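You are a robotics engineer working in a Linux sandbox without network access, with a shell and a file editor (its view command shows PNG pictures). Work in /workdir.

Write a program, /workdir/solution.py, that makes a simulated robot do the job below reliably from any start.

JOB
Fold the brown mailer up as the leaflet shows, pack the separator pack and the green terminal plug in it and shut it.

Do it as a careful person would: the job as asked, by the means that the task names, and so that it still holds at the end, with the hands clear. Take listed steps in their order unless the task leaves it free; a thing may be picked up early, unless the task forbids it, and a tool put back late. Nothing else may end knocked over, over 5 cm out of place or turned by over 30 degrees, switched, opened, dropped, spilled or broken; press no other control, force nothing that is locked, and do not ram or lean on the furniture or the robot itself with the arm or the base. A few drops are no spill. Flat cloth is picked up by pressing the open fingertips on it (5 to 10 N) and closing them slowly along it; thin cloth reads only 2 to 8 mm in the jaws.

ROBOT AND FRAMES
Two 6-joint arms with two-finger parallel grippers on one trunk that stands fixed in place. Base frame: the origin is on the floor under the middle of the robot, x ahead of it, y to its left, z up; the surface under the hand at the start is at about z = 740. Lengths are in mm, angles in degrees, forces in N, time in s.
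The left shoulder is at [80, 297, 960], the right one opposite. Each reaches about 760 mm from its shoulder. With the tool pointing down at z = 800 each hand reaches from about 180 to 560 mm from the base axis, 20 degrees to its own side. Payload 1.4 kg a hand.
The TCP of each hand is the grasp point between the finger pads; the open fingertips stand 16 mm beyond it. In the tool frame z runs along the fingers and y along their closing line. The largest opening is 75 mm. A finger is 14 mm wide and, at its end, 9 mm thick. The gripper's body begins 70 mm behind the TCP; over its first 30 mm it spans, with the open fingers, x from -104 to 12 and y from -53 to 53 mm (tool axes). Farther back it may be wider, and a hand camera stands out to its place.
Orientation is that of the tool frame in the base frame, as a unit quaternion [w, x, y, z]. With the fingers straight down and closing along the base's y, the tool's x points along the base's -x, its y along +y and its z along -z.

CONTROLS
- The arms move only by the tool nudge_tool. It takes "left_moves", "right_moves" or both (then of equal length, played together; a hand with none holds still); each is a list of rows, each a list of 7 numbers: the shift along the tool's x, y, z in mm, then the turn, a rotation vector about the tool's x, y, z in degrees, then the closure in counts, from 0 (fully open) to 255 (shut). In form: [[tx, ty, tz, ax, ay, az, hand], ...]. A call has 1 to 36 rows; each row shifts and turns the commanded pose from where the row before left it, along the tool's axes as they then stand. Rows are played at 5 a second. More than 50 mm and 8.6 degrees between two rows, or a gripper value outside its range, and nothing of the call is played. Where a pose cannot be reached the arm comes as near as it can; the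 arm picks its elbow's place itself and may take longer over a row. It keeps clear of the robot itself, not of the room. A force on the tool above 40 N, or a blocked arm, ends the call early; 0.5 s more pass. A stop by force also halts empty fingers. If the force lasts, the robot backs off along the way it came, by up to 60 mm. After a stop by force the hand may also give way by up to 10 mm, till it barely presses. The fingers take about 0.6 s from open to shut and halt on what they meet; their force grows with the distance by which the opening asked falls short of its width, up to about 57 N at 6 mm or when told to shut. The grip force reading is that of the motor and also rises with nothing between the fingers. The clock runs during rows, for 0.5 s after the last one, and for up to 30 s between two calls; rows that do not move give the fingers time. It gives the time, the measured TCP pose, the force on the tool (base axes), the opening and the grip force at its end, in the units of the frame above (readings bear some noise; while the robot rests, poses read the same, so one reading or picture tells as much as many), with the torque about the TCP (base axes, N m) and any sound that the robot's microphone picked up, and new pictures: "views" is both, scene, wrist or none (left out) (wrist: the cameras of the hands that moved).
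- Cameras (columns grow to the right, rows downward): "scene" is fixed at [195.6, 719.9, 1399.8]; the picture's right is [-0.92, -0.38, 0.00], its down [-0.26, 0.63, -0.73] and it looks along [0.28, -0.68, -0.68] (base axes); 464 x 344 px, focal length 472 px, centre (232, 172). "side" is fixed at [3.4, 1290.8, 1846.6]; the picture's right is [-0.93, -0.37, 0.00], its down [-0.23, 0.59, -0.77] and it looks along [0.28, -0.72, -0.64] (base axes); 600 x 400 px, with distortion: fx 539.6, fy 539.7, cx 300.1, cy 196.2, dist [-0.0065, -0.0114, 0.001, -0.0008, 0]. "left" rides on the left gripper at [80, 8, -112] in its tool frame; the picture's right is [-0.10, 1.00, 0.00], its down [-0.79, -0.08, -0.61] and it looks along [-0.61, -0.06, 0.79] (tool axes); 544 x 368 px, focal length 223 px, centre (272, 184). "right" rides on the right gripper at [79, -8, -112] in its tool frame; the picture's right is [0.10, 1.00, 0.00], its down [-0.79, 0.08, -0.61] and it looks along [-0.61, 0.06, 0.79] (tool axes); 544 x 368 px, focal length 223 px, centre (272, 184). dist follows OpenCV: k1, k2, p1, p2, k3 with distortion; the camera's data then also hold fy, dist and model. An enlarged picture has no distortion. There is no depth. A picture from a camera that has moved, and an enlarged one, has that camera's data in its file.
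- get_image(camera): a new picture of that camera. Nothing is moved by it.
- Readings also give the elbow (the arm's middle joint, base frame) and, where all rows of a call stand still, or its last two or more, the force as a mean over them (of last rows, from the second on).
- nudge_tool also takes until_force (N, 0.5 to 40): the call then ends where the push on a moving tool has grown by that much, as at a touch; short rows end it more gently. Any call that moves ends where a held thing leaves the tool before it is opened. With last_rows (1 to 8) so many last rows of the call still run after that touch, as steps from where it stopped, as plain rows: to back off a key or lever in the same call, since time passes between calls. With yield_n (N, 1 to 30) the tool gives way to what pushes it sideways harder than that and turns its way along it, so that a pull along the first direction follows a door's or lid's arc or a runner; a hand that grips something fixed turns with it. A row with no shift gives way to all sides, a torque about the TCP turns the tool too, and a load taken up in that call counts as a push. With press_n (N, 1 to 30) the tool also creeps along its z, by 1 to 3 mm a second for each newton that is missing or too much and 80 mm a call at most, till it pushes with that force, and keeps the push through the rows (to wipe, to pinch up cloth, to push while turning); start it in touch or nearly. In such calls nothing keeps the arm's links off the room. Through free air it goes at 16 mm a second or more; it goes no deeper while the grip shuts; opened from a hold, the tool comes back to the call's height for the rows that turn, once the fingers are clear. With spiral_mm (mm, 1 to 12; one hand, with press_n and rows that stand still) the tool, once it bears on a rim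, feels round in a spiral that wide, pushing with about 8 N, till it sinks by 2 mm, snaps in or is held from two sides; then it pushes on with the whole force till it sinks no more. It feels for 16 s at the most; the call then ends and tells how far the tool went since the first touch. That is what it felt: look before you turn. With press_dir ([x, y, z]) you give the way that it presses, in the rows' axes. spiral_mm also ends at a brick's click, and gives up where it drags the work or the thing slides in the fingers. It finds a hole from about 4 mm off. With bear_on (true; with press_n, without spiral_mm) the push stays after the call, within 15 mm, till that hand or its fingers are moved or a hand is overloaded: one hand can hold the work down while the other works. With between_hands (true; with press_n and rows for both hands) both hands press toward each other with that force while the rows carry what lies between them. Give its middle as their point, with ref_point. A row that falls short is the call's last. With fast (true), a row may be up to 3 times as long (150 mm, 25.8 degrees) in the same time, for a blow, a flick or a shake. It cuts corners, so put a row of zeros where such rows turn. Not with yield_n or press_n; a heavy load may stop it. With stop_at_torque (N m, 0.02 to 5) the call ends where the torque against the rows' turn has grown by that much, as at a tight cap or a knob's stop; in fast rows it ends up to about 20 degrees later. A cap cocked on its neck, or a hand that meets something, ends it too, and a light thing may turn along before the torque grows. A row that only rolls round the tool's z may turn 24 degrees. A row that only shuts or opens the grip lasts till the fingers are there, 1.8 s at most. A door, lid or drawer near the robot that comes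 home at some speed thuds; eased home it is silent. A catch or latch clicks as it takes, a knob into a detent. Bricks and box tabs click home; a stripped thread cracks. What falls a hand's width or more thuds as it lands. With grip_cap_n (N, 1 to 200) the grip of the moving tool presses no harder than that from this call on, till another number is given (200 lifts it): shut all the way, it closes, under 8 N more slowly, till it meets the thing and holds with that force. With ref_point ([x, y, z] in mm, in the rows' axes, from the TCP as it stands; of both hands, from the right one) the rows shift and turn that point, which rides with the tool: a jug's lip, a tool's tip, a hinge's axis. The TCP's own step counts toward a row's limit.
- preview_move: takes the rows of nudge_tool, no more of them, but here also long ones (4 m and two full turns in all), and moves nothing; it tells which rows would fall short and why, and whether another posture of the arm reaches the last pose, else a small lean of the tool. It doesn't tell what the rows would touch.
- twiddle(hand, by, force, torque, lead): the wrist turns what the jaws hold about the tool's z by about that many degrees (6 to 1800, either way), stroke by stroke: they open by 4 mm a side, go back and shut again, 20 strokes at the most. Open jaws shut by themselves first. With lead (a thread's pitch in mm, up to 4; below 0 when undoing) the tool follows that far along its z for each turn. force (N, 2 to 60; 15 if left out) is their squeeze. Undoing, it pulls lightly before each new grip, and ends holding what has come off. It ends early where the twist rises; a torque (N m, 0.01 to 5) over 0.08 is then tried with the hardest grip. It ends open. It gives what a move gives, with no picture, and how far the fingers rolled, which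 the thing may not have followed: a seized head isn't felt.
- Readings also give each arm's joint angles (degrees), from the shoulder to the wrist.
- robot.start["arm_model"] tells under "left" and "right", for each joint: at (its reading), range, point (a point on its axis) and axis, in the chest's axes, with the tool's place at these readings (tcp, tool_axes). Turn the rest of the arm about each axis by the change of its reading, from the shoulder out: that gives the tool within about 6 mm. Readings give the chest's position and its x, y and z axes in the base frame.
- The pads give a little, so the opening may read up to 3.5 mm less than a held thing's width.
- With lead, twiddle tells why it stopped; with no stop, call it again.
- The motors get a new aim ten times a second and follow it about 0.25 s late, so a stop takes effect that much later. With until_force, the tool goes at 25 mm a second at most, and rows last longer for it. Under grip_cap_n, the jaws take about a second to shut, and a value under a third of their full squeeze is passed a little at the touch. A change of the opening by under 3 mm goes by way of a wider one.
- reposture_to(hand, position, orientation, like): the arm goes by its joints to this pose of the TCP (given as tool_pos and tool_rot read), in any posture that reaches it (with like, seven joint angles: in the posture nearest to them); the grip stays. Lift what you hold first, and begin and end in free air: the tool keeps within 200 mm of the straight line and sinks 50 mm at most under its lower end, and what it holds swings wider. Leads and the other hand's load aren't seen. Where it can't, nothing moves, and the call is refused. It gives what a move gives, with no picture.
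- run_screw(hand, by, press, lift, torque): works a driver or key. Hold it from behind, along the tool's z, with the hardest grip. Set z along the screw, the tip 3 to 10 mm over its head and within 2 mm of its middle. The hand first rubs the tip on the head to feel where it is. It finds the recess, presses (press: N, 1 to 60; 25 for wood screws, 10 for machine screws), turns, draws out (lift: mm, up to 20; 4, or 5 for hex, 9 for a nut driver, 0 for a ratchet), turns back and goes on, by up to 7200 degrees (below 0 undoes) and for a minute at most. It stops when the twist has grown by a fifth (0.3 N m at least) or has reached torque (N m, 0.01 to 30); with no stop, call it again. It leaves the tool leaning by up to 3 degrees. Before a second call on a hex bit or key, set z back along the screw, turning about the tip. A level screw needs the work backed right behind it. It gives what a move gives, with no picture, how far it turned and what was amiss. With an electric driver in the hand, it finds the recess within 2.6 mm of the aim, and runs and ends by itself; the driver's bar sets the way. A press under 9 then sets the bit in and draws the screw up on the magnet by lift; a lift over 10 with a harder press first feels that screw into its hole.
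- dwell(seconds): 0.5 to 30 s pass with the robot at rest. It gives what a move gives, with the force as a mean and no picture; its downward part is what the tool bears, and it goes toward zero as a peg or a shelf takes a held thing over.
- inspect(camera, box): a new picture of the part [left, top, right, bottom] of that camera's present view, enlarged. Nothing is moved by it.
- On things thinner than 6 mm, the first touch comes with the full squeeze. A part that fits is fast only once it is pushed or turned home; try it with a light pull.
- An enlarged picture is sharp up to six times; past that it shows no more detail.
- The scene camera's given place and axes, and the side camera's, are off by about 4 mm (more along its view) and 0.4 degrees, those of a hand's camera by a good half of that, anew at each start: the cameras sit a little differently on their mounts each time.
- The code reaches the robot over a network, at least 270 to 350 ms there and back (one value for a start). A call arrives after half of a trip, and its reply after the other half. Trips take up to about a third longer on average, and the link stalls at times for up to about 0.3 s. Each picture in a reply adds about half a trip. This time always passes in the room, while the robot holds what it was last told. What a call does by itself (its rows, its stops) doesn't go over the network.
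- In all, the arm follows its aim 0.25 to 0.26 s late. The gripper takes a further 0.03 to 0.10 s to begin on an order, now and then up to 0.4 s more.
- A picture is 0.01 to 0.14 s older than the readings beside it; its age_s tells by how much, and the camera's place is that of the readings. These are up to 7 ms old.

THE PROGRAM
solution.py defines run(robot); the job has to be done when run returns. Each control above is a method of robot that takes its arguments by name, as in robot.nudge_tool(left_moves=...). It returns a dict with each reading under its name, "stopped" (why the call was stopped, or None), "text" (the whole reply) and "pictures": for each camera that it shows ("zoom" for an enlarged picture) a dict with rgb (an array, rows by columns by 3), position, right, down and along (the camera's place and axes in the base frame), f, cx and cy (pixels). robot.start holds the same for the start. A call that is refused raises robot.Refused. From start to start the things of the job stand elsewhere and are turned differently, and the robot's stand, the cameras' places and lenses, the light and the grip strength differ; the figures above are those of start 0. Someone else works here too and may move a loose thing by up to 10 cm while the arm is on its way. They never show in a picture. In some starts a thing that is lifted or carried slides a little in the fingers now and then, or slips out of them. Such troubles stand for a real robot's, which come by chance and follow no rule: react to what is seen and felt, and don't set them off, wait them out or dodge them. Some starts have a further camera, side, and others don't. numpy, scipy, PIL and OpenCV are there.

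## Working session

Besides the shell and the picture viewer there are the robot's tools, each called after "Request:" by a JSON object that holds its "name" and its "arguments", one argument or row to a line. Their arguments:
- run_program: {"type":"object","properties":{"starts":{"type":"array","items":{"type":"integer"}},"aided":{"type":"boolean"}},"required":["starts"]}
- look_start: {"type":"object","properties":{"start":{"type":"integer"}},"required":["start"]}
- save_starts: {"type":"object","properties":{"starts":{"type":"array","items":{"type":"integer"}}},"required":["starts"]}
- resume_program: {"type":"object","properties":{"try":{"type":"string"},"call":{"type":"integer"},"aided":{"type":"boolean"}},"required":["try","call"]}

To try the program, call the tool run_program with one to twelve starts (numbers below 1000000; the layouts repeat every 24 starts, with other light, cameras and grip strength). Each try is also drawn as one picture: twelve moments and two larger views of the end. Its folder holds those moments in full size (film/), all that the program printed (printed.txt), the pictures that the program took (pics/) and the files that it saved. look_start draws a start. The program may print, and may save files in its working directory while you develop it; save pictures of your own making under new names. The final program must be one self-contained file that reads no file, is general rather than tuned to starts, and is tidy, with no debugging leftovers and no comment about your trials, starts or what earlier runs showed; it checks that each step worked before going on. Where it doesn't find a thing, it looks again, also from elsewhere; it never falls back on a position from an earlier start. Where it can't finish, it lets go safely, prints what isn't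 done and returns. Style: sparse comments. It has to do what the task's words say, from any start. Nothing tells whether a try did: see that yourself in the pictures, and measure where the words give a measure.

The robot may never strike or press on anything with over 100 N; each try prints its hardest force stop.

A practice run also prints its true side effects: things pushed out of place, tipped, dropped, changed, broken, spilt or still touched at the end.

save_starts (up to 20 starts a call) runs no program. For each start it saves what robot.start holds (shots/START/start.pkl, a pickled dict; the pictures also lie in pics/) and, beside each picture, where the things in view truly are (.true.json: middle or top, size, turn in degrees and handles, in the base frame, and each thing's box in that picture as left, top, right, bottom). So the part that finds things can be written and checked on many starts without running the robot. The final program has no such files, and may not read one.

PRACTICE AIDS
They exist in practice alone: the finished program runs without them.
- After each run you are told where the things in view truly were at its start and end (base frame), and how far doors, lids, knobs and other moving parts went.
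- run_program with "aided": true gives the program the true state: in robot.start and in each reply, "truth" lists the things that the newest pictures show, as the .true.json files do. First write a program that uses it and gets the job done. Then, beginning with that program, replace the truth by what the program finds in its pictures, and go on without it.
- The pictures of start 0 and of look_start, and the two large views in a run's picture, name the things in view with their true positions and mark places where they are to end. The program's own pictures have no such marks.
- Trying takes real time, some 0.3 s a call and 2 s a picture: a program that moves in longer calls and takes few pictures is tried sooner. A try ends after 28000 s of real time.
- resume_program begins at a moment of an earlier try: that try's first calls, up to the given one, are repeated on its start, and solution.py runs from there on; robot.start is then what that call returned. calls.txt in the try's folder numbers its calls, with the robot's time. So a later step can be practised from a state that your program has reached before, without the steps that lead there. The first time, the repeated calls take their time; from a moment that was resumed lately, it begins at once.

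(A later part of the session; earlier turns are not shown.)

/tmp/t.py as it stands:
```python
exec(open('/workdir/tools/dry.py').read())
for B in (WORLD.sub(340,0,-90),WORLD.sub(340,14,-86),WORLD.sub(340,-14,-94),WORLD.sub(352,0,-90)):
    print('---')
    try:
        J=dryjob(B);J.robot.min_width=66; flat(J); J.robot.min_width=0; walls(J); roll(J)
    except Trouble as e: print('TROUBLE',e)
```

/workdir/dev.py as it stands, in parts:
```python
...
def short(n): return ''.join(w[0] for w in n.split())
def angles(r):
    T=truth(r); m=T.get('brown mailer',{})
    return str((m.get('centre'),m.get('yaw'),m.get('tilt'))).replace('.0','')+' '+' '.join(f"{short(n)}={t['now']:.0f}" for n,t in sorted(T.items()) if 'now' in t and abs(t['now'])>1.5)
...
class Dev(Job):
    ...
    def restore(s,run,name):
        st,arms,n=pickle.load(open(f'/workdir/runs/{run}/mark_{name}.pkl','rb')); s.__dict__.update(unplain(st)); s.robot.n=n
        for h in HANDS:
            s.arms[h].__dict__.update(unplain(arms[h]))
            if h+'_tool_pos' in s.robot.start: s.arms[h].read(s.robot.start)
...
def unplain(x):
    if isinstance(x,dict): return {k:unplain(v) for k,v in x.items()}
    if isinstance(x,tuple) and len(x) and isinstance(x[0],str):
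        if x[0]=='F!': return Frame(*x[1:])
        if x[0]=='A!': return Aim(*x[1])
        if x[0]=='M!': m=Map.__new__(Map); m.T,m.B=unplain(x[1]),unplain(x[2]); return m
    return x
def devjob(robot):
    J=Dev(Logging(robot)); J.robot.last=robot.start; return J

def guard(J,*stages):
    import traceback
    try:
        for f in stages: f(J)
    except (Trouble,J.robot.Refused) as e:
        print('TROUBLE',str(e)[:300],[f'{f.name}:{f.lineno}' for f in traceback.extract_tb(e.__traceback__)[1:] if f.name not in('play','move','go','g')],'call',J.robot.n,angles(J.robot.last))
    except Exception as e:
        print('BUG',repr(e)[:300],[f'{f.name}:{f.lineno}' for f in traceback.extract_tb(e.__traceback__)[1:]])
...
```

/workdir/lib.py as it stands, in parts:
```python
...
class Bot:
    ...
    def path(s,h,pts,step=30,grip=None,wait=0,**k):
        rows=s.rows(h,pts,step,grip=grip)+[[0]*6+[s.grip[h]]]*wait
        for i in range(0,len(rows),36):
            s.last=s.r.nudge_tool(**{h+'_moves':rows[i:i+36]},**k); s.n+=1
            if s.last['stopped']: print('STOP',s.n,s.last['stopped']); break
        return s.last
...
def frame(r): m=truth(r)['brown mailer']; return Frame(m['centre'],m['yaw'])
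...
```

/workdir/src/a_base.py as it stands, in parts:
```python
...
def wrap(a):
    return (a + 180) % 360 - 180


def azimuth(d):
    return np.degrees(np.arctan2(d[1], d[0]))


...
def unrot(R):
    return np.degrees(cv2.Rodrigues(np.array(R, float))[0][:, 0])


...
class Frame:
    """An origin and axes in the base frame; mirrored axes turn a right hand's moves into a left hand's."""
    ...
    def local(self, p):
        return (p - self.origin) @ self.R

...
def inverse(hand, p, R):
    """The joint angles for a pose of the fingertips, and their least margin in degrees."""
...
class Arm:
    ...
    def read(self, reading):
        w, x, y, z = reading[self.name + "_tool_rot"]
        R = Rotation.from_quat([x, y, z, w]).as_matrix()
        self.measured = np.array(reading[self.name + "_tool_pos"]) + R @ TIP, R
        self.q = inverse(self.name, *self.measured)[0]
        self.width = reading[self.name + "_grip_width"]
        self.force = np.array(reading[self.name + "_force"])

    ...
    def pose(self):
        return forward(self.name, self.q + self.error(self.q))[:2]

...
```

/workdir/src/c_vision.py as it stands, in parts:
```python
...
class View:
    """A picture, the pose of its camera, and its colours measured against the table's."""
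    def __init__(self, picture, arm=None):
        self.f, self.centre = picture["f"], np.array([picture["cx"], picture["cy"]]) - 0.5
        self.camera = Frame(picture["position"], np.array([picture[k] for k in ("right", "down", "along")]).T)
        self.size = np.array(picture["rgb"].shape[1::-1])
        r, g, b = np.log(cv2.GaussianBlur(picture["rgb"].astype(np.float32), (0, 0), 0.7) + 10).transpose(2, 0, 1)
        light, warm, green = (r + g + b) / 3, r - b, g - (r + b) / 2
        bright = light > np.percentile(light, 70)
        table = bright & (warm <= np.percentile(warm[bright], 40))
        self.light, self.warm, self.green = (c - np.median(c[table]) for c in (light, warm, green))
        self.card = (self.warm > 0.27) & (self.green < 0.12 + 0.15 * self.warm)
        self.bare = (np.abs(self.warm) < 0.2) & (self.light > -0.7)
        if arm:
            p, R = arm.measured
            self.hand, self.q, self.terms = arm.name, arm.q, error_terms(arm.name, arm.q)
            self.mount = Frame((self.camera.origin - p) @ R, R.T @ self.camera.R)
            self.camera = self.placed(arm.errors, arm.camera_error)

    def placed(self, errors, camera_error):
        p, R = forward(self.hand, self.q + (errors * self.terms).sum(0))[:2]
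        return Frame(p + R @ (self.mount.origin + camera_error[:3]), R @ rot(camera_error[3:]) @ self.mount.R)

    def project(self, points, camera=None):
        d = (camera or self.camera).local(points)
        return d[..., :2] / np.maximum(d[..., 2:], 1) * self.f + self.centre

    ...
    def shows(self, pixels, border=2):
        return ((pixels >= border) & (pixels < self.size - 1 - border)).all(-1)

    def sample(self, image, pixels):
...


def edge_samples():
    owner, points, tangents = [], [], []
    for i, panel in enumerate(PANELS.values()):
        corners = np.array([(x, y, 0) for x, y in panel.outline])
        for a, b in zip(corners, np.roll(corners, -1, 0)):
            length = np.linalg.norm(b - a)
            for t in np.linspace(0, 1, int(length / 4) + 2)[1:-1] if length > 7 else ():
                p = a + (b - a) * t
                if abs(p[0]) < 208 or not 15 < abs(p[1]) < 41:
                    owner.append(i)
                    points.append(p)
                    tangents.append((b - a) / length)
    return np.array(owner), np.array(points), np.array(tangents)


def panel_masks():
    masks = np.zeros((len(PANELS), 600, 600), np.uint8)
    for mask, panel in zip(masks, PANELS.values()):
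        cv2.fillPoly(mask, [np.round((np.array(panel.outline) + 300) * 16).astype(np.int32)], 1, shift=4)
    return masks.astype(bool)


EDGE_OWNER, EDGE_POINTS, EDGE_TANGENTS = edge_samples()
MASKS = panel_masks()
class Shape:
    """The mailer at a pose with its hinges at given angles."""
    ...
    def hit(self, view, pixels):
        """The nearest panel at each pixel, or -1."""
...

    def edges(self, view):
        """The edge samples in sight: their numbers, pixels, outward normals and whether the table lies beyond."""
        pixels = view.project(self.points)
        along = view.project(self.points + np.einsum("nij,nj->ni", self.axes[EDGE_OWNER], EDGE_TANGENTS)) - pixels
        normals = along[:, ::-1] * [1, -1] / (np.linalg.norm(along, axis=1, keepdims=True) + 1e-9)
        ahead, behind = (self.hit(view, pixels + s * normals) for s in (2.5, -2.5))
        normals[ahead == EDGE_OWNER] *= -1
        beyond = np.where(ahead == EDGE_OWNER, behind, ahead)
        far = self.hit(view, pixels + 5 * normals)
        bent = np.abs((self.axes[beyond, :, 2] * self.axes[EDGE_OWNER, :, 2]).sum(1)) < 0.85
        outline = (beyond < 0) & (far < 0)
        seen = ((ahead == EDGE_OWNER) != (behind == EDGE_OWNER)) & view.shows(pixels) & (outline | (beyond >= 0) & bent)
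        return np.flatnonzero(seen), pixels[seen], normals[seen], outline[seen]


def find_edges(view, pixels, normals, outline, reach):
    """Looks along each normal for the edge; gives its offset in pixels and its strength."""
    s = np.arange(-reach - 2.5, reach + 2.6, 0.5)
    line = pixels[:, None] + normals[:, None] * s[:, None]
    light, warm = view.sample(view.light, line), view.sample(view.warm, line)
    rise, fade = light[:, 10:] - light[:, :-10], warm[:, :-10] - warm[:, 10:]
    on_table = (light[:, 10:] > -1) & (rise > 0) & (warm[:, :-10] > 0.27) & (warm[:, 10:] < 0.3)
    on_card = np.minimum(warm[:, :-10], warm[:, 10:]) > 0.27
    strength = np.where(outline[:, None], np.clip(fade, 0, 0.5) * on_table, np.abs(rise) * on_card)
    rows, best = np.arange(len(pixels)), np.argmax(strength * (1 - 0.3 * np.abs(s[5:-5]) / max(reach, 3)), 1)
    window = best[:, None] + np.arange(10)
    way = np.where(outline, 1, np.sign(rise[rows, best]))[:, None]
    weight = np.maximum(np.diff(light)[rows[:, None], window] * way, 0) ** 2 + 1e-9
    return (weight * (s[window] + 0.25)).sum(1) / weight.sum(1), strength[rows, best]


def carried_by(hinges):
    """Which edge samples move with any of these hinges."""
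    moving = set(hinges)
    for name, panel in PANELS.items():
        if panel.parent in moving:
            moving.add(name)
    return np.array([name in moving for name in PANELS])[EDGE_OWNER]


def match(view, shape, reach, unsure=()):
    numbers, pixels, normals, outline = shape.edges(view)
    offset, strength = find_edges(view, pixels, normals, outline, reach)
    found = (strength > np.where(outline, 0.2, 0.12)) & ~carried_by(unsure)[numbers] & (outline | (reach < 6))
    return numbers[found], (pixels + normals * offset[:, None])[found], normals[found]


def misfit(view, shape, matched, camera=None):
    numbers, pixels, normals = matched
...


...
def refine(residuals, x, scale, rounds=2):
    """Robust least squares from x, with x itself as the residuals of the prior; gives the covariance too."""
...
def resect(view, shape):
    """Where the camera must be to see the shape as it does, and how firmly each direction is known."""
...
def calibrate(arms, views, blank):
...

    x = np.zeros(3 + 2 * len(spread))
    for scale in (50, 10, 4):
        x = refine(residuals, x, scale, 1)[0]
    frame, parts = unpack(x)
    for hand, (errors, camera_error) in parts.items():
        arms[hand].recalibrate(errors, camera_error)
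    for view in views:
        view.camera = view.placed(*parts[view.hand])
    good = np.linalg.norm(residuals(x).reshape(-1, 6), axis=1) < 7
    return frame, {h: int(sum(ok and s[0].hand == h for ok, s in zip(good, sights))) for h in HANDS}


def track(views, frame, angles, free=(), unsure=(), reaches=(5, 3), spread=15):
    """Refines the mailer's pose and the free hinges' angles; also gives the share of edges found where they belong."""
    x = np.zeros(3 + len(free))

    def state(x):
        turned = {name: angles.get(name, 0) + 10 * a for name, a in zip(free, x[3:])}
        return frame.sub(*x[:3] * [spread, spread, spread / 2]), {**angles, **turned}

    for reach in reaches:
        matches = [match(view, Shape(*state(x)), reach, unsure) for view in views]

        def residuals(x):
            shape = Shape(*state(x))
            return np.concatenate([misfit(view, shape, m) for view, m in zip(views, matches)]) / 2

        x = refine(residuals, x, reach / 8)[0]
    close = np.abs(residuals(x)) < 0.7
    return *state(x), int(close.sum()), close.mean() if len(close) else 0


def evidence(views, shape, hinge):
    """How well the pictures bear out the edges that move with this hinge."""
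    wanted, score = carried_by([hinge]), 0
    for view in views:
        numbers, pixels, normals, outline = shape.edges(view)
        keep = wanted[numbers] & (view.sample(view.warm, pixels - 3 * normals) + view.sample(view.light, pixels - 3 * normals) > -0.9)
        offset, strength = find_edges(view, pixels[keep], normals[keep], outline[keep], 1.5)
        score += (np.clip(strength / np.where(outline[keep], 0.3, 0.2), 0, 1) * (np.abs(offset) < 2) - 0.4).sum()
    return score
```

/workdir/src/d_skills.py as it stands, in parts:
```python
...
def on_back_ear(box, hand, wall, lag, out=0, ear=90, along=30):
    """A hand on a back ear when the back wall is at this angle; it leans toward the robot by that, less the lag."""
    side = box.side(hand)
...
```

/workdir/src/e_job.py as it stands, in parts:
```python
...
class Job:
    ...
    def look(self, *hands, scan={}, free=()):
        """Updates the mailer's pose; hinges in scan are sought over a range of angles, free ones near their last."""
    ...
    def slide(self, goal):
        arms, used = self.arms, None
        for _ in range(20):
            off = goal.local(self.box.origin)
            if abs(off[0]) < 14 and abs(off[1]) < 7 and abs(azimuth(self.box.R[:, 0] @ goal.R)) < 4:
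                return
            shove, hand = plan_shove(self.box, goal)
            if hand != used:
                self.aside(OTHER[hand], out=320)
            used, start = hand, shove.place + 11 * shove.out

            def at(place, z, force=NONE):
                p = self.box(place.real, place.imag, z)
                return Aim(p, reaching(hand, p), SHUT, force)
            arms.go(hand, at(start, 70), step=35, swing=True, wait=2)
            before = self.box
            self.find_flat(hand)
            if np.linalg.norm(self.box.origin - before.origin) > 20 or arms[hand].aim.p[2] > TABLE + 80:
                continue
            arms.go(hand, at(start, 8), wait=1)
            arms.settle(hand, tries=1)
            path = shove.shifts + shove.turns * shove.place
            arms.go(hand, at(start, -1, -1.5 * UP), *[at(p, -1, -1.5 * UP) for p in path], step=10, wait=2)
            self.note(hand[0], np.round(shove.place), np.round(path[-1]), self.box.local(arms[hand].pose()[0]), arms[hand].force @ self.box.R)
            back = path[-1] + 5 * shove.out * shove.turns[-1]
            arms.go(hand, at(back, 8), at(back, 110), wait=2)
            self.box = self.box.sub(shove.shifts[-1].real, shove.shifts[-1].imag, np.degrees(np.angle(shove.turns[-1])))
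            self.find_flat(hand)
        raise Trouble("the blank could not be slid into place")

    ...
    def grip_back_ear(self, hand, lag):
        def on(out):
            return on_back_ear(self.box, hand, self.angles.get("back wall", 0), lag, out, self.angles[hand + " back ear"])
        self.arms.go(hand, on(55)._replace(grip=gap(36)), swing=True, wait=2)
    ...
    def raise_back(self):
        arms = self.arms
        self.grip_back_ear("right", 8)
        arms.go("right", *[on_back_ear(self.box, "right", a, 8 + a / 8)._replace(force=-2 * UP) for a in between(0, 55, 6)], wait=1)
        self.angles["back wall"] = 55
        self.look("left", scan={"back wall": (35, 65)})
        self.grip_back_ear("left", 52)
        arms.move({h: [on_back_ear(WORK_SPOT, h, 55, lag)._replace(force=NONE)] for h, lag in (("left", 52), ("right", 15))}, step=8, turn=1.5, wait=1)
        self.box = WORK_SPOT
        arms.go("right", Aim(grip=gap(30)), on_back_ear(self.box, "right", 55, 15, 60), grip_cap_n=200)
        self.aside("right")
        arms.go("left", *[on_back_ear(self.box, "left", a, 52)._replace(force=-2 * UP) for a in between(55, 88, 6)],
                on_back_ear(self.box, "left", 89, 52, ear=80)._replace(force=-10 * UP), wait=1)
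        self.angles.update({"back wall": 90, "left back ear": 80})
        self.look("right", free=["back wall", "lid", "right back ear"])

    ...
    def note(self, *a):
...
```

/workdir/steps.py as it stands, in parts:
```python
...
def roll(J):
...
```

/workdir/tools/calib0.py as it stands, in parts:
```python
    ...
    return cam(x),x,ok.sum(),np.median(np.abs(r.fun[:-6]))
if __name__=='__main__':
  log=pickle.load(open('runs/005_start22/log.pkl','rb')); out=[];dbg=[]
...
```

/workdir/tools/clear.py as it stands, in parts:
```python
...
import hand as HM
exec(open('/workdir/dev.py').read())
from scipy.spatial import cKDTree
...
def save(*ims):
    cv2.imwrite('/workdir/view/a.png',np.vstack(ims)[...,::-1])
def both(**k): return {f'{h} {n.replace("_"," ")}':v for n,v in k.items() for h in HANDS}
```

Request:
{"name": "run_program", "arguments": {
  "starts": [22],
  "aided": true
}}

```text
start 22: the program ran to its end; ended at 358 s after 287 calls; force stops 0; side effects: none; picture: runs/042_start22/film.png
truly, at the start (base frame, mm): brown mailer middle [365.0, -53.0, 741.0], turned -98.0 degrees; separator pack middle [488.0, 231.0, 749.0], turned 111.0 degrees; brown mailer inside top [369.0, -54.0, 742.0], turned -98.0 degrees; green terminal plug middle [605.0, -225.0, 749.0], turned -74.0 degrees; brown mailer left front ear middle [298.0, 64.0, 741.0], turned to -0.0 degrees (shut 90.0, open 0.0); brown mailer left wall top middle [385.0, 94.0, 741.0], turned to 0.0 degrees (shut 90.0, open 0.0); brown mailer left outer wall middle [381.0, 62.0, 741.0], turned to -0.0 degrees (shut 90.0, open 0.0); brown mailer left inner wall middle [389.0, 125.0, 741.0], turned to 0.0 degrees (shut 90.0, open 0.0); brown mailer front wall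 middle [283.0, -42.0, 741.0], turned to 0.0 degrees (shut 90.0, open 0.0); brown mailer left back ear middle [461.0, 42.0, 741.0], turned to 0.0 degrees (shut 90.0, open 0.0); brown mailer back wall middle [448.0, -64.0, 741.0], turned to -0.0 degrees (shut 90.0, open 0.0); brown mailer left lid wing middle [544.0, 23.0, 741.0], turned to 0.0 degrees (shut 90.0, open 0.0); brown mailer right front ear middle [269.0, -148.0, 741.0], turned to -0.0 degrees (shut 90.0, open 0.0); brown mailer right outer wall middle [349.0, -168.0, 741.0], turned to -0.0 degrees (shut 90.0, open 0.0); brown mailer lid middle [529.0, -76.0, 741.0], turned to -0.0 degrees (shut 90.0, open 0.0); brown mailer right inner wall middle [340.0, -231.0, 741.0], turned to 0.0 degrees (shut 90.0, open 0.0)
truly, at the end (base frame, mm): brown mailer middle [348.0, 6.0, 741.0], turned -88.0 degrees; separator pack middle [488.0, 231.0, 749.0], turned 111.0 degrees; brown mailer inside top [352.0, 6.0, 742.0], turned -88.0 degrees; green terminal plug middle [605.0, -225.0, 749.0], turned -74.0 degrees; brown mailer right inner wall middle [354.0, -172.0, 752.0], turned to 22.3 degrees (shut 90.0, open 0.0); brown mailer left inner wall middle [342.0, 184.0, 749.0], turned to 16.1 degrees (shut 90.0, open 0.0); brown mailer right wall top middle [353.0, -143.0, 741.0], turned to 0.3 degrees (shut 90.0, open 0.0); brown mailer left wall top middle [343.0, 154.0, 741.0], turned to 0.0 degrees (shut 90.0, open 0.0); brown mailer right outer wall middle [352.0, -110.0, 741.0], turned to 0.0 degrees (shut 90.0, open 0.0); brown mailer left outer wall middle [344.0, 121.0, 741.0], turned to -0.0 degrees (shut 90.0, open 0.0); brown mailer left back ear middle [427.0, 90.0, 764.0], turned to 95.1 degrees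 (shut 90.0, open 0.0); brown mailer right back ear middle [432.0, -73.0, 764.0], turned to 94.6 degrees (shut 90.0, open 0.0); brown mailer right front ear middle [269.0, -104.0, 741.0], turned to 0.1 degrees (shut 90.0, open 0.0); brown mailer left front ear middle [262.0, 110.0, 741.0], turned to 0.0 degrees (shut 90.0, open 0.0); brown mailer left lid wing middle [511.0, 111.0, 741.0], turned to 0.3 degrees (shut 90.0, open 0.0); brown mailer right lid wing middle [518.0, -89.0, 741.0], turned to 0.3 degrees (shut 90.0, open 0.0)
truly, parts that move: brown mailer left front ear turns from 90 (shut) to 0 (open) degrees: -0 at the start, -0 to -0 on the way, 0 at the end; brown mailer left wall top turns from 90 (shut) to 0 (open) degrees: 0 at the start, 0 to 1.6 on the way, 0 at the end; brown mailer left outer wall turns from 90 (shut) to 0 (open) degrees: -0 at the start, -0.1 to 0.1 on the way, -0 at the end; brown mailer left inner wall turns from 90 (shut) to 0 (open) degrees: 0 at the start, -0.6 to 44.5 on the way, 16.1 at the end; brown mailer front wall turns from 90 (shut) to 0 (open) degrees: 0 at the start, 0 to 0.3 on the way, 0.2 at the end; brown mailer left back ear turns from 90 (shut) to 0 (open) degrees: 0 at the start, 0 to 172 on the way, 95.1 at the end; brown mailer back wall turns from 90 (shut) to 0 (open) degrees: -0 at the start, -0 to 0.2 on the way, -0 at the end; brown mailer left lid wing turns from 90 (shut) to 0 (open) degrees: 0 at the start, 0 to 0.3 on the way, 0.3 at the end
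 0.8] 0.6 pred [-18.9 -10.3] 1 at [350.4 -37.8] -92
F 329 0.61 err[-0.3 -0.1] 0.2 pred [-3.8  0.8] 0 at [349.4 -41.5] -93
F 214 0.99 err[-2.6  0.9] 0.4 pred [ 2.3 -1. ] -0 at [350.5 -39.3] -92
   r (136+177j) (76+175j) [113.6 174.9   3.3] [3.2 2.9 4.9] ([356, -27, 741], -88, 0)  w 74.9 0.0
F 138 0.71 err[-3.5  0.4] 0.2 pred [-19.4 -10.7] 2 at [344.9 -22.3] -87
F 179 0.90 err[-1.3  0.7] -0.2 pred [-2.2 -0.3] 0 at [345.3 -24.5] -87
   r (215+0j) (193-12j) [205.5  -4.1   1.8] [1.9 4.1 1.1] ([354, -14, 741], -87, 0)  w 74.9 0.0
F 237 0.99 err[-0.8  0.9] -0.0 pred [-11.7   0.4] -2 at [344.7 -14.9] -89
F 215 0.92 err[-2.3  0.4] 0.2 pred [1.4 0.5] -0 at [344.2 -13.5] -89
   r (138+60j) (124+58j) [128.3  58.2   1.1] [ 4.1 -3.2  2.9] ([353, 1, 741], -89, 0)  w 74.9 0.0
F 192 0.75 err[-1.   2.4] -0.1 pred [-3.8 -1.2] 1 at [344.4  -1.8] -90
MARK slid call 88 t 104.5
L1 r 85 0.67 err[-9.2  2.2] -0.7 | fw=2 | ([352, 2, 741], -89, 0) 
L2 r 61 0.64 err[-3. 15.] 2.6 | fw=13 | ([352, 2, 741], -89, 0) 
L3 r 102 0.63 err[0.3 3.2] -0.6 | riw=2 | ([352, 2, 741], -89, 0) 
L4 r 92 0.67 err[0.2 5.4] -0.0 | riw=10 | ([350, 4, 741], -88, 0) riw=13
L5 r 94 0.62 err[0.4 4.6] -0.4 | riw=22 | ([353, 5, 741], -87, 0) riw=23
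L6 r 126 0.81 err[-2.3  3.5] -1.0 | rbe=1 | ([353, 5, 741], -87, 0) riw=23
L7 r 70 0.49 err[-3.8  8.2] -2.0 | rbe=2 | ([353, 1, 741], -87, 0) riw=22
L8 r 75 0.51 err[-2.2  7.4] -1.0 | rbe=15 | ([352, 7, 741], -88, 0) rbe=20 riw=22
L9 l 146 0.92 err[ 2.3 -1.3] 0.1 | liw=1 | ([352, 7, 741], -88, 0) rbe=20 riw=22
L10 l 154 0.87 err[0.3 0.5] 0.2 | liw=7 | ([351, 7, 741], -88, 0) liw=6 rbe=20 riw=22
L11 l 135 0.83 err[-0.4  0.3] -0.3 | liw=17 | ([350, 2, 741], -88, 0) liw=16 rbe=20 riw=22
L12 l 142 0.93 err[2.  0.1] -0.2 | lbe=0 | ([350, 2, 741], -88, 0) liw=16 rbe=20 riw=22
L13 l 116 0.74 err[1.1 2.8] 0.2 | lbe=3 | ([349, 7, 741], -88, 0) liw=16 rbe=20 riw=22
L14 l 123 0.80 err[1.2 2.6] -0.0 | lbe=3 | ([349, 10, 741], -88, 0) lbe=2 liw=16 rbe=20 riw=22
L15 l 115 0.72 err[1.3 2.6] 0.1 | lbe=17 | ([347, 5, 741], -88, 0) lbe=20 liw=16 rbe=20 riw=22
MARK pried call 249 t 295.2
L16 r 181 0.93 err[-2.8  3.1] -0.4 | rbe=98 | ([347, 5, 741], -88, 0) lbe=20 liw=16 rbe=96 riw=22
L17 l 200 0.89 err[ 0.4 -2.4] -1.1 | lbe=98 | ([348, 5, 741], -88, 0) lbe=95 liw=16 rbe=95 riw=22
MARK ears call 287 t 358.0
TROUBLE the right hand cannot reach [427. -72. 824.] ['walls:13', 'raise_back:132', 'grip_back_ear:124', 'commands:217'] call 287 ([348, 6, 741], -88, 0) lbe=95 liw=16 rbe=95 riw=22
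```

```bash
cd /workdir && head -12 runs/042_start22/printed.txt | cut -c1-150; cat > tools/ov.py <<'E'
# overlay of saved looks: ov.py run n n n ...
exec(open('/workdir/dev.py').read())
def load(run,n):
    raw,before,k,after,T=pickle.load(open(glob.glob(f'/workdir/runs/{run}*/look{int(n):03d}.pkl')[0],'rb')); V=[]
    for pic,o,R in raw: v=View(pic); v.camera=Frame(o,R); v.rgb=pic['rgb']; V.append(v)
    return V,(Frame(*before[:2]),before[2]),k,(Frame(*after[:2]),after[2]),T
def overlay(v,box,ang,sc=1.4,tag=''):
    im=cv2.resize(v.rgb,None,fx=sc,fy=sc,interpolation=cv2.INTER_CUBIC); sh=Shape(box,ang)
    n,px,nr,ol=sh.edges(v); m=match(v,sh,3); ok=set(m[0][np.abs(misfit(v,sh,m))<1.4])
    for i,p,o in zip(n,px,ol): cv2.circle(im,tuple(((p+.5)*sc).astype(int)),1,((0,200,0) if o else (0,120,255)) if i in ok else (255,0,0),-1)
    cv2.putText(im,str(tag),(5,20),0,.7,(255,0,0),2); return im
def grid(ims,cols=2):
    while len(ims)%cols: ims.append(ims[0]*0)
    cv2.imwrite('/workdir/view/a.png',np.vstack([np.hstack(ims[i:i+cols]) for i in range(0,len(ims),cols)])[...,::-1])
if __name__=='__main__' and len(sys.argv)>2:
    ims=[]
    for n in sys.argv[2:]:
        V,b,k,a,T=load(sys.argv[1],n); ims+=[overlay(v,*a,tag=n) for v in V]
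    grid(ims)
E
python3 tools/ov.py 042 1 2 4 7 10 16
```

```text
{'left': 9, 'right': 9} [-10.8  -4.9   0. ]
F 229 1.00 err[-2.  0.] 0.4 pred [ 2. -0.] -0 at [354.5 -55.9] -98
   r (136+177j) (76+175j) [109.3 174.7   3. ] [1.6 6.6 2.5] ([361, -41, 741], -94, 0)  w 74.9 0.0
F 184 0.83 err[-4.1  0.8] 0.6 pred [-18.9 -10.3] 1 at [350.4 -37.8] -92
F 329 0.61 err[-0.3 -0.1] 0.2 pred [-3.8  0.8] 0 at [349.4 -41.5] -93
F 214 0.99 err[-2.6  0.9] 0.4 pred [ 2.3 -1. ] -0 at [350.5 -39.3] -92
   r (136+177j) (76+175j) [113.6 174.9   3.3] [3.2 2.9 4.9] ([356, -27, 741], -88, 0)  w 74.9 0.0
F 138 0.71 err[-3.5  0.4] 0.2 pred [-19.4 -10.7] 2 at [344.9 -22.3] -87
F 179 0.90 err[-1.3  0.7] -0.2 pred [-2.2 -0.3] 0 at [345.3 -24.5] -87
   r (215+0j) (193-12j) [205.5  -4.1   1.8] [1.9 4.1 1.1] ([354, -14, 741], -87, 0)  w 74.9 0.0
F 237 0.99 err[-0.8  0.9] -0.0 pred [-11.7   0.4] -2 at [344.7 -14.9] -89
F 215 0.92 err[-2.3  0.4] 0.2 pred [1.4 0.5] -0 at [344.2 -13.5] -89
```

View /workdir/view/a.png

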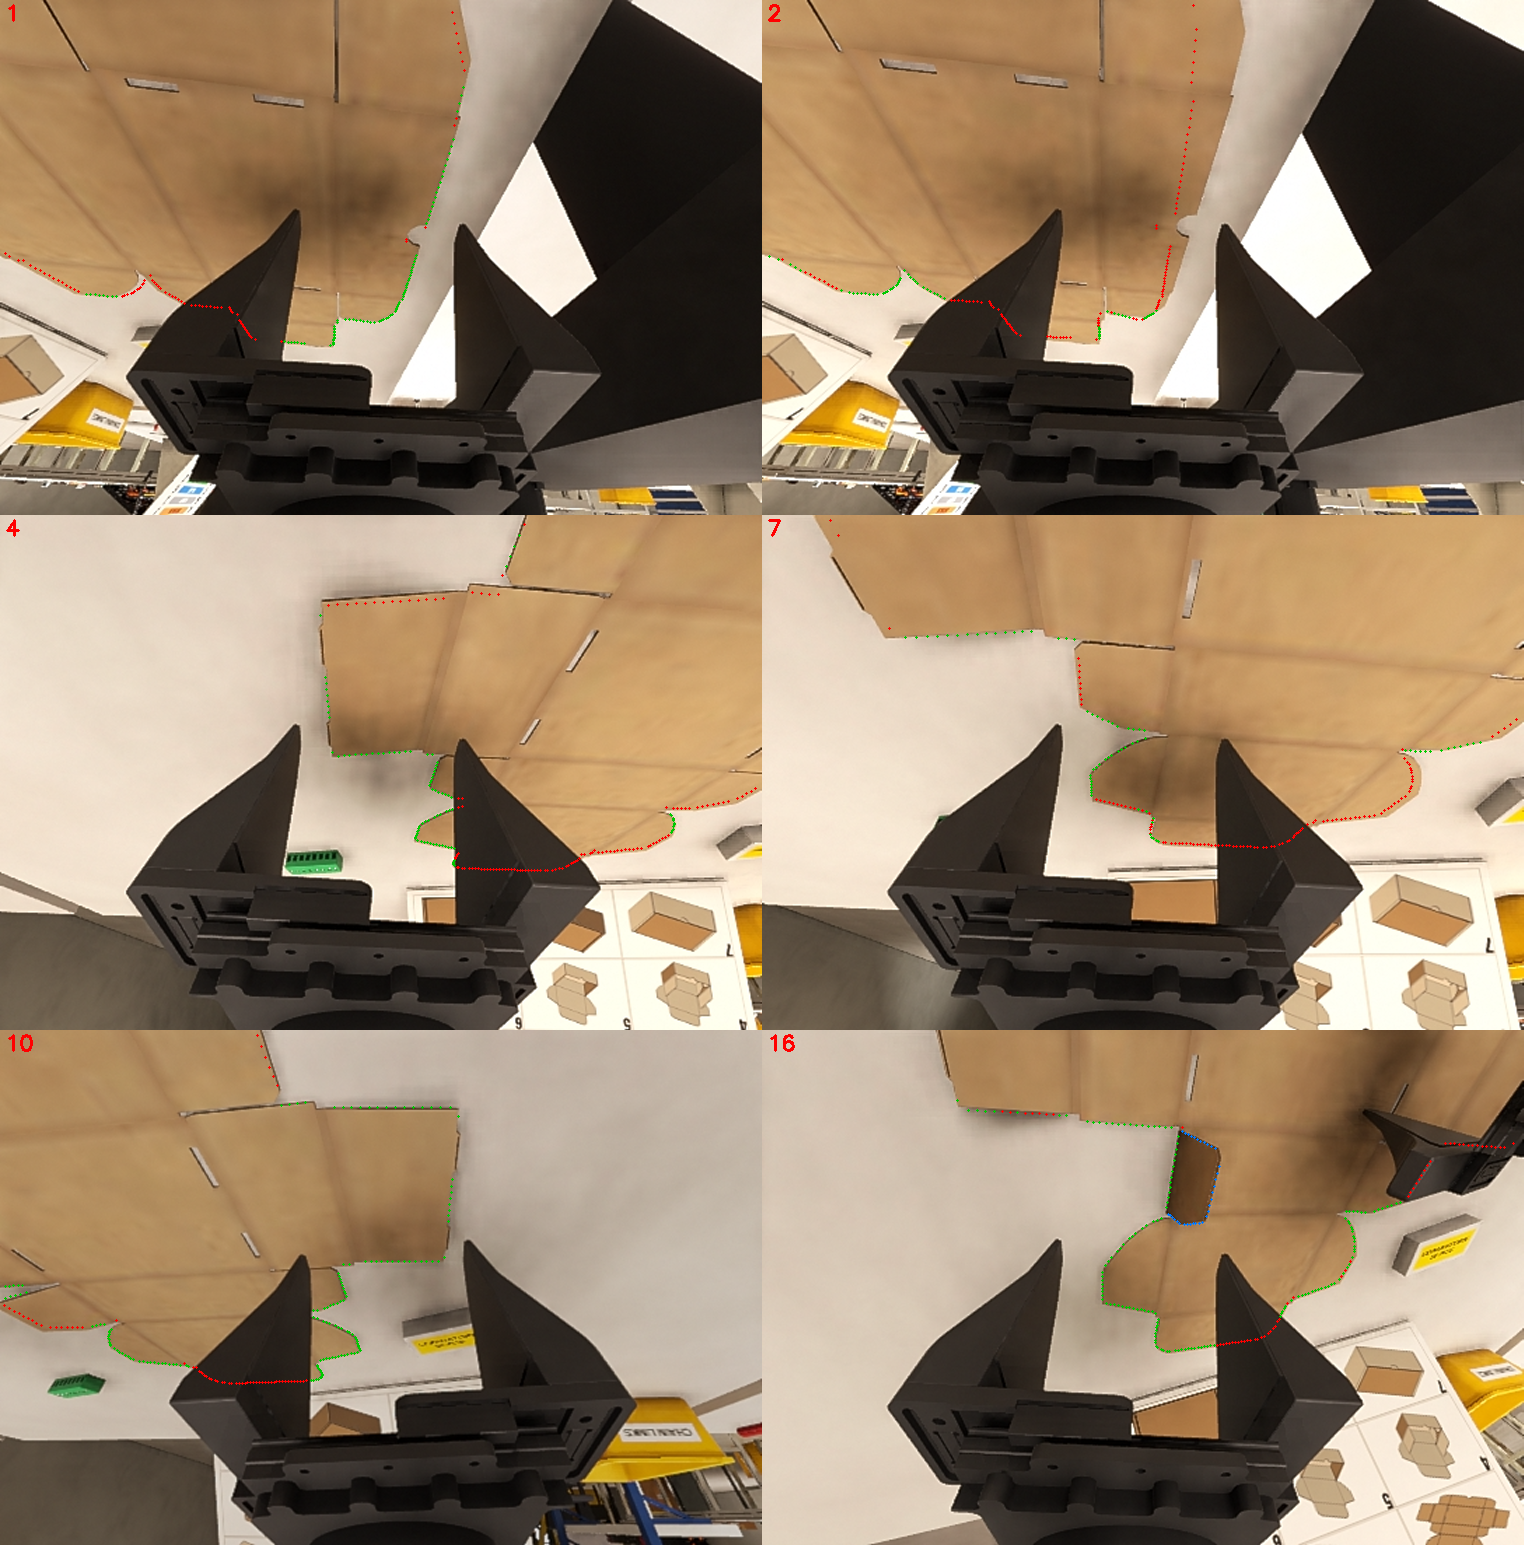

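```bash
cd /workdir && cat > /tmp/r.py <<'E'
exec(open('/workdir/tools/ov.py').read().split("if __name__")[0])
st,arms,n=pickle.load(open('runs/042_start22/mark_ears.pkl','rb')); M=unplain(st)['M']
for n in range(1,18):
    V,b,k,a,T=load('042',n); v=V[0]
    F=M({'truth':list(T.values())}); ang={k:t['now'] for k,t in T.items() if 'now' in t}
    r=resect(v,Shape(F,ang))
    if r: print(n,(r[0].origin-v.camera.origin),np.round(unrot(r[0].R@v.camera.R.T),2).tolist(),np.sqrt(np.diag(r[1])).round(2).tolist())
    else: print(n,None)
for h in HANDS: print(arms[h]['errors'],arms[h]['camera_error'])
E
python3 /tmp/r.py
```

```text
1 [-0.7 -2.2 -2.6] [-0.26, 0.05, 0.51] [0.7, 0.63, 1.49, 0.26, 0.11, 0.11]
2 [ 0.3 -2.2 -3. ] [-0.26, 0.36, 0.74] [0.72, 0.8, 1.51, 0.28, 0.11, 0.11]
3 [-0.4 -0.1 -0.8] [-0.07, 0.26, 0.68] [0.23, 0.31, 0.56, 0.06, 0.11, 0.06]
4 [-0.3 -0.7 -1.2] [-0.18, 0.27, 0.67] [0.24, 0.26, 0.53, 0.06, 0.11, 0.05]
5 [ 1.1 -0.6 -1.1] [-0.24, 0.23, 0.88] [0.25, 0.25, 0.53, 0.07, 0.1, 0.05]
6 [ 0.2 -1.3 -0.4] [-0.21, 0.33, 0.77] [0.27, 0.54, 0.49, 0.1, 0.09, 0.08]
7 [-1.  -0.5 -1.8] [-0.43, 0.43, 0.97] [0.26, 0.55, 0.43, 0.09, 0.09, 0.08]
8 [-2.7  1.3 -1.4] [-0.51, 0.45, 0.09] [0.25, 0.46, 0.45, 0.08, 0.1, 0.07]
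9 [1.2 2.3 1. ] [-0.09, 0.12, 0.09] [0.25, 0.27, 0.52, 0.07, 0.11, 0.05]
10 [ 0.3 -0.1 -0.7] [0.07, -0.02, -0.13] [0.23, 0.26, 0.54, 0.06, 0.1, 0.04]
11 [-0.7 -0.8 -1.1] [0.03, 0.0, 0.17] [0.25, 0.27, 0.54, 0.06, 0.11, 0.05]
12 [-0.1  1.1  0.4] [0.06, 0.14, 0.31] [0.28, 0.61, 0.54, 0.1, 0.1, 0.09]
13 [-1.4 -0.4 -0.5] [0.25, 0.26, -0.03] [0.24, 0.59, 0.47, 0.1, 0.09, 0.08]
14 [-1.7 -0.3 -0. ] [0.29, 0.22, 0.2] [0.26, 0.6, 0.46, 0.1, 0.09, 0.09]
15 [-1.1 -1.2  0.1] [0.33, 0.29, 0.32] [0.25, 0.49, 0.5, 0.09, 0.1, 0.08]
16 [ 0.5 -1.5 -0.1] [-0.14, 0.55, 0.35] [0.46, 0.39, 0.69, 0.1, 0.14, 0.06]
17 [0.4 2.5 1.7] [-0.14, 0.41, 1.0] [0.39, 0.41, 0.61, 0.1, 0.11, 0.06]
[[ 1.1  0.9 -0.4  0.3 -0.9 -1.9]
 [ 0.  -0.1  0.2  0.1  0.  -0. ]
 [-1.7  0.1 -0.3 -0.3 -0.6  0.1]] [-0.6 -1.4 -0.9 -0.   0.1  0.1]
[[-0.9  0.3 -0.4  3.   0.3  2.2]
 [ 0.  -0.   0.3  0.2  0.1 -0. ]
 [-1.  -0.2 -0.1 -0.3 -0.5  0.2]] [-1.8  0.3  1.2  0.1  0.1  0. ]
```

```bash
cd /workdir && python3 - <<'E'
s=open('src/c_vision.py').read()
a=s.index('def edge_samples'); b=s.index('def panel_masks')
s=s[:a]+'''def edge_samples():
    """Points along the panels' edges and along the slots and slits: owner, place, tangent, whether in a slit."""
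    samples, names = [], list(PANELS)
    for i, panel in enumerate(PANELS.values()):
        corners = np.array([(x, y, 0) for x, y in panel.outline])
        for a, b in zip(corners, np.roll(corners, -1, 0)):
            length = np.linalg.norm(b - a)
            for t in np.linspace(0, 1, int(length / 4) + 2)[1:-1] if length > 7 else ():
                p = a + (b - a) * t
                if abs(p[0]) < 208 or not 15 < abs(p[1]) < 41:
                    samples.append((i, p, (b - a) / length, False))
    for hand, s in SIDE.items():
        for end, k in (("front", -1), ("back", 1)):
            samples += [(0, (s * 81.2, k * y, 0), (0, 1, 0), True) for y in range(21, 37, 3)]
            samples += [(names.index(f"{hand} {end} ear"), (s * x, k * 54.7, 0), (1, 0, 0), True) for x in range(90, 128, 4)]
    return map(np.array, zip(*samples))


'''+s[b:]
s=s.replace('EDGE_OWNER, EDGE_POINTS, EDGE_TANGENTS = edge_samples()','EDGE_OWNER, EDGE_POINTS, EDGE_TANGENTS, EDGE_SLIT = edge_samples()\nINNER, OUTLINE, SLIT = range(3)')
a=s.index('    def edges(self, view):'); b=s.index('def carried_by')
s=s[:a]+'''    def edges(self, view):
        """The edge samples in sight: their numbers, pixels, outward normals and kinds."""
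        pixels = view.project(self.points)
        along = view.project(self.points + np.einsum("nij,nj->ni", self.axes[EDGE_OWNER], EDGE_TANGENTS)) - pixels
        normals = along[:, ::-1] * [1, -1] / (np.linalg.norm(along, axis=1, keepdims=True) + 1e-9)
        ahead, behind = (self.hit(view, pixels + s * normals) for s in (2.5, -2.5))
        normals[ahead == EDGE_OWNER] *= -1
        beyond = np.where(ahead == EDGE_OWNER, behind, ahead)
        far = self.hit(view, pixels + 5 * normals)
        level = np.abs((self.axes[beyond, :, 2] * self.axes[EDGE_OWNER, :, 2]).sum(1))
        outline = (beyond < 0) & (far < 0)
        edge = ((ahead == EDGE_OWNER) != (behind == EDGE_OWNER)) & (outline | (beyond >= 0) & (level < 0.85))
        slit = ((ahead == EDGE_OWNER) | (behind == EDGE_OWNER)) & (beyond >= 0) & (level > 0.998)
        seen = np.where(EDGE_SLIT, slit, edge) & view.shows(pixels)
        return np.flatnonzero(seen), pixels[seen], normals[seen], np.where(EDGE_SLIT, SLIT, outline)[seen]


def find_edges(view, pixels, normals, kinds, reach):
    """Looks along each normal for the edge; gives its offset in pixels and its strength, 1 for a plain one."""
    s = np.arange(-reach - 4.5, reach + 4.6, 0.5)
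    line = pixels[:, None] + normals[:, None] * s[:, None]
    light, warm = view.sample(view.light, line), view.sample(view.warm, line)
    inside, outside, tone = np.s_[:, 4:-14], np.s_[:, 14:-4], warm + light / 2
    rise, fade = light[outside] - light[inside], warm[inside] - warm[outside]
    on_table = (light[outside] > -1) & (rise > 0) & (warm[inside] > 0.27) & (warm[outside] < 0.3)
    on_card = np.minimum(warm[inside], warm[outside]) > 0.27
    banks = np.minimum(tone[:, :-18], tone[:, 18:])
    dip = (banks - tone[:, 9:-9]) * (np.minimum(warm[:, :-18], warm[:, 18:]) > 0.27)
    strength = np.choose(kinds[:, None], [np.abs(rise) * on_card / 0.12, np.clip(fade, 0, 0.5) * on_table / 0.2, dip / 0.1])
    rows, best = np.arange(len(pixels)), np.argmax(strength * (1 - 0.3 * np.abs(s[9:-9]) / max(reach, 3)), 1)
    window = rows[:, None], best[:, None] + np.arange(18)
    step = np.diff(light)[window] * np.where(kinds == OUTLINE, 1, np.sign(rise[rows, best]))[:, None] * (np.abs(np.arange(18) - 8.5) < 5)
    hollow = banks[rows, best, None] - (tone[:, 1:] + tone[:, :-1])[window] / 2
    weight = np.maximum(np.where(kinds[:, None] == SLIT, hollow, step), 0) ** 2 + 1e-9
    return (weight * (s[window[1]] + 0.25)).sum(1) / weight.sum(1), strength[rows, best]


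'''+s[b:]
s=s.replace('''    numbers, pixels, normals, outline = shape.edges(view)
    offset, strength = find_edges(view, pixels, normals, outline, reach)
    found = (strength > np.where(outline, 0.2, 0.12)) & ~carried_by(unsure)[numbers] & (outline | (reach < 6))''','''    numbers, pixels, normals, kinds = shape.edges(view)
    offset, strength = find_edges(view, pixels, normals, kinds, reach)
    found = (strength > 1) & ~carried_by(unsure)[numbers] & ((kinds != INNER) | (reach < 6))''')
a=s.index('def track(')
s=s[:a]+'''def track(views, frame, angles, free=(), unsure=(), reaches=(5, 3), spread=15):
    """Refines the mailer's pose, the free hinges' angles and the cameras; gives how many edges fit, and their share."""
    x = np.zeros(3 + len(free) + 6 * len(views))
    starts = [view.nominal for view in views]

    def state(x):
        turned = {name: angles.get(name, 0) + 10 * a for name, a in zip(free, x[3:])}
        return frame.sub(*x[:3] * [spread, spread, spread / 2]), {**angles, **turned}

    def cameras(x):
        for start, e in zip(starts, x[3 + len(free):].reshape(-1, 6)):
            Q, arm = rot(0.4 * e[3:]), 130 * start.R[:, 2]
            yield Frame(start.origin + 1.2 * e[:3] + arm - Q @ arm, Q @ start.R)

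    def residuals(x):
        shape = Shape(*state(x))
        return np.concatenate([misfit(view, shape, m, c) for view, m, c in zip(views, matches, cameras(x))]) / 2

    for reach in reaches:
        matches = [match(view, Shape(*state(x)), reach, unsure) for view in views]
        x = refine(residuals, x, reach / 8)[0]
        for view, camera in zip(views, cameras(x)):
            view.camera = camera
    close = np.abs(residuals(x)) < 0.7
    return *state(x), int(close.sum()), close.mean() if len(close) else 0


def evidence(views, shape, hinge):
    """How well the pictures bear out the edges that move with this hinge."""
    wanted, score = carried_by([hinge]), 0
    for view in views:
        numbers, pixels, normals, kinds = shape.edges(view)
        hand = view.sample(view.warm + view.light, pixels - 3 * normals) < -0.9
        keep = wanted[numbers] & (kinds != SLIT) & ~hand
        offset, strength = find_edges(view, pixels[keep], normals[keep], kinds[keep], 1.5)
        score += (np.clip(strength / 1.6, 0, 1) * (np.abs(offset) < 2) - 0.4).sum()
    return score
'''
s=s.replace('''            self.camera = self.placed(arm.errors, arm.camera_error)
''','''            self.camera = self.placed(arm.errors, arm.camera_error)
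        self.nominal = self.camera
''').replace('''        view.camera = view.placed(*parts[view.hand])
    good''','''        view.camera = view.nominal = view.placed(*parts[view.hand])
    good''')
open('src/c_vision.py','w').write(s)
s=open('tools/ov.py').read()
s=s.replace('v.camera=Frame(o,R)','v.camera=v.nominal=Frame(o,R)').replace('((0,200,0) if o else (0,120,255))','((0,120,255),(0,200,0),(255,255,0))[o]')
s=s.replace("V,b,k,a,T=load(sys.argv[1],n); ims+=","V,b,k,a,T=load(sys.argv[1],n); track(V,*a); ims+=")
s=s.replace("if __name__",'''def relook(run,n,M=None,shift=(0,0,0),**kw):
    V,b,k,a,T=load(run,n); J=Job.__new__(Job); J.box,J.angles=b[0].sub(*shift),b[1]; J.views=lambda *h:V; k={**k,**kw}; out=J.look(**k); e=''; r={'truth':list(T.values())}
    if M and 'brown mailer' in T: F=M(r); e=f"err{F.local(J.box.origin)[:2]} {wrap(azimuth(J.box.R[:,0])-azimuth(F.R[:,0])):.1f}"
    print(n,out[0],f'{out[1]:.2f}',e,' '.join(f"{short(n)}={J.angles.get(n,0):.1f}/{T.get(n,{}).get('now','?')}" for n in [*k.get('scan',()),*k.get('free',())])); return V,J
def mapof(run): return unplain(pickle.load(open(glob.glob(f'/workdir/runs/{run}*/mark_*.pkl')[0],'rb'))[0])['M']
if __name__''')
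open('tools/ov.py','w').write(s)
E
cat > /tmp/r.py <<'E'
exec(open('/workdir/tools/ov.py').read().split("if __name__")[0])
M=mapof('042'); import time; t=time.time()
for n in range(1,18): relook('042',n,M)
print(time.time()-t)
E
python3 /tmp/r.py
```

```text
1 180 1.00 err[-2.2  1.8] -0.6 fw=1.3/0.0
2 173 0.99 err[-2.3  1.9] -0.8 fw=1.8/0.3
3 175 0.98 err[0.6 3.1] -0.7 riw=1.2/-0.0
4 161 0.95 err[0.2 2.9] -0.7 riw=13.9/12.8
5 172 0.96 err[0.7 2.1] -0.9 riw=23.9/22.6
6 175 1.00 err[-1.3  1.9] -0.8 rbe=-0.2/0.1
7 174 0.99 err[-0.5  3.7] -0.9 rbe=0.0/0.4
8 161 0.98 err[0.2 3.7] -0.2 rbe=18.1/19.5
9 161 0.93 err[ 2.4 -1.1] 0.1 liw=0.9/-0.0
10 174 0.90 err[0.  0.3] 0.3 liw=7.7/5.7
11 158 0.88 err[-0.4  0.2] -0.1 liw=17.2/16.1
12 163 0.96 err[1.7 0. ] -0.2 lbe=0.2/0.0
13 164 0.94 err[0.2 2. ] 0.1 lbe=0.9/0.2
14 162 0.95 err[0.7 1.8] -0.1 lbe=2.1/2.4
15 155 0.95 err[0.2 1.3] -0.1 lbe=18.5/20.2
16 197 0.96 err[-1.8  2.2] -0.4 rbe=98.0/96.3
17 212 0.90 err[ 1.9 -2.2] -1.0 lbe=96.8/95.1
6.930087327957153
```

```bash
cd /workdir && cat > /tmp/r.py <<'E'
exec(open('/workdir/dev.py').read())
B=WORLD.sub(340,6,-88)
for wall in (0,25,55):
  for lag in (0,8,15):
    print(wall,lag,[ (lambda r:(r[0].round().astype(int).tolist(),round(r[1])))(inverse('right',*on_back_ear(B,'right',wall,lag,out,95)[:2])) for out in (55,0)])
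E
python3 /tmp/r.py; cat hand.py
```

```text
0 0 [([31, 54, 58, 71, 94, 30], 17), ([31, 57, 65, 61, 94, 29], 27)]
0 8 [([30, 71, 27, 91, 91, 28], -3), ([29, 67, 47, 75, 91, 28], 13)]
0 15 [([28, 79, 14, 102, 88, 26], -32), ([28, 85, 14, 97, 88, 27], -14)]
25 0 [([40, 26, 105, 32, 109, 37], 56), ([38, 34, 105, 23, 108, 34], 65)]
25 8 [([37, 31, 94, 43, 104, 35], 45), ([36, 38, 96, 34, 103, 34], 54)]
25 15 [([35, 38, 83, 53, 99, 34], 35), ([34, 43, 86, 44, 99, 33], 44)]
55 0 [([57, 16, 140, -11, 136, 42], 35), ([49, 27, 137, -24, 131, 34], 38)]
55 8 [([53, 15, 133, 2, 128, 43], 42), ([47, 25, 131, -10, 125, 36], 44)]
55 15 [([49, 15, 127, 12, 122, 43], 48), ([44, 25, 125, 1, 119, 38], 50)]
from lib import *
from scipy.spatial import cKDTree, ConvexHull
def boxv(x,y,z): return np.array([(a,b,c) for a in x for b in y for c in z],float)
def cylv(c,ax,r,l0,l1,n=12):
    ax=unit(ax); u=unit(np.cross(ax,[.3,.5,.8])); v=np.cross(ax,u)
    return np.array([c+ax*l+r*(u*np.cos(a)+v*np.sin(a)) for l in (l0,l1) for a in np.arange(n)*2*np.pi/n])
def finger_parts():
    tip=np.array([(6,0,16),(-5,0,16),(6,4,16),(-5,4,16),(8,0,-10),(-27,0,-10),(8,9,-10),(-27,8,-10)],float)
    mid=np.array([(8,0,-10),(-27,0,-10),(8,9,-10),(-27,8,-10),(10,0,-45),(-58,0,-45),(10,26,-45),(-58,14,-45)],float)
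    top=np.array([(10,0,-45),(-58,0,-45),(10,26,-45),(-58,14,-45),(11,0,-68),(-92,0,-60),(-92,0,-68),(11,32,-58),(11,32,-68),(-92,18,-60),(-92,18,-68)],float)
    return [tip,mid,top]
def hand_parts(h,w):
    P={}
    for s in (1,-1):
        for i,f in enumerate(finger_parts()): P[f'f{i}{"+-"[s<0]}']=(f+[0,w/2,0])*[1,s,1]
    P['body']=boxv((-104,12),(-53,53),(-100,-70)); P['motor']=cylv(np.array([-44.,0,0]),[0,0,1],29,-195,-100)
    P['lug']=boxv((-102,-72),(-16,16),(-125,-100))
    cy=8 if h=='left' else -8
    P['cam']=boxv((-13,13),(-13,13),(-24,0))@Ry(-37.6).T+[80,cy,-112]; P['stick']=boxv((-5,80),(cy-4,cy+4),(-128,-120))
    return P
def surf(V,step=5):
    out=[]
    for t in V[ConvexHull(V).simplices]:
        n=int(max(np.linalg.norm(t-np.roll(t,1,0),axis=1))/step)+1
        i,j=np.mgrid[:n+1,:n+1]; m=i+j<=n; a,b=i[m]/n,j[m]/n
        out.append(t[0]+a[:,None]*(t[1]-t[0])+b[:,None]*(t[2]-t[0]))
    out=np.vstack(out); return out[np.unique(np.round(out/(step*.6)),axis=0,return_index=True)[1]]
_c={}
def cloud(h,p,R,w=0,arm=True):
    if (h,w) not in _c:
        P=hand_parts(h,w); S={k:surf(v) for k,v in P.items()}; _c[h,w]=np.vstack(list(S.values())),np.concatenate([[k]*len(v) for k,v in S.items()])
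    X,L=_c[h,w]; X=X@R.T+p
    if arm:
        q=ik(h,p,R)[0]; _,_,ps,ax=fk(h,q,True); a5=ax[4]*SIGN[h][4]
        for n,V in (('j5',cylv(ps[4],a5,30,28,75)),('j4',cylv(ps[3],ax[3],32,-35,35)),('l4',cylv(ps[4]+a5*50,ps[3]-ps[4],28,0,85)),('fore',cylv(ps[3],ps[2]+unit(np.cross(ps[3]-ps[2],ax[3]))*60-ps[3],28,0,250))):
            S=surf(V,9); X=np.vstack([X,S]); L=np.r_[L,[n]*len(S)]
    return X,L
def gap(A,B):
    d,i=cKDTree(A[0]).query(B[0]); j=np.argmin(d); return d[j],A[1][i[j]],B[1][j]
```

```bash
cd /workdir && python3 - <<'E'
s=open('src/e_job.py').read()
s=s.replace('''            self.note(hand[0], np.round(shove.place), np.round(path[-1]), self.box.local(arms[hand].pose()[0]), arms[hand].force @ self.box.R)
            back = path[-1] + 5 * shove.out * shove.turns[-1]
''','''            lag = path[-1] - complex(*self.box.local(arms[hand].pose()[0])[:2])
            if 3 < abs(lag) < 45:
                arms.go(hand, at(path[-1] + 0.9 * lag, -1, -1.5 * UP), step=8, wait=2)
            self.note(hand[0], np.round(shove.place), np.round(path[-1]), self.box.local(arms[hand].pose()[0]), arms[hand].force @ self.box.R)
            back = complex(*self.box.local(arms[hand].pose()[0])[:2]) + 4 * shove.out * shove.turns[-1]
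''')
s=s.replace('self.grip_back_ear("right", 8)','self.grip_back_ear("right", 0)').replace('"right", a, 8 + a / 8)','"right", a, a * 15 / 55)')
s=s.replace('lag, out, self.angles[hand + " back ear"])','lag, out, min(self.angles[hand + " back ear"], 90))')
open('src/e_job.py','w').write(s)
E
cat > solution.py <<'E'
exec(open('/workdir/dev.py').read())
def run(robot):
    J=devjob(robot); J.restore('042_start22','slid'); guard(J,flat,walls,roll)
E
python3 /tmp/t.py 2>&1 | grep -v -e MARK -e BAR
```

```text
---
---
---
---
```

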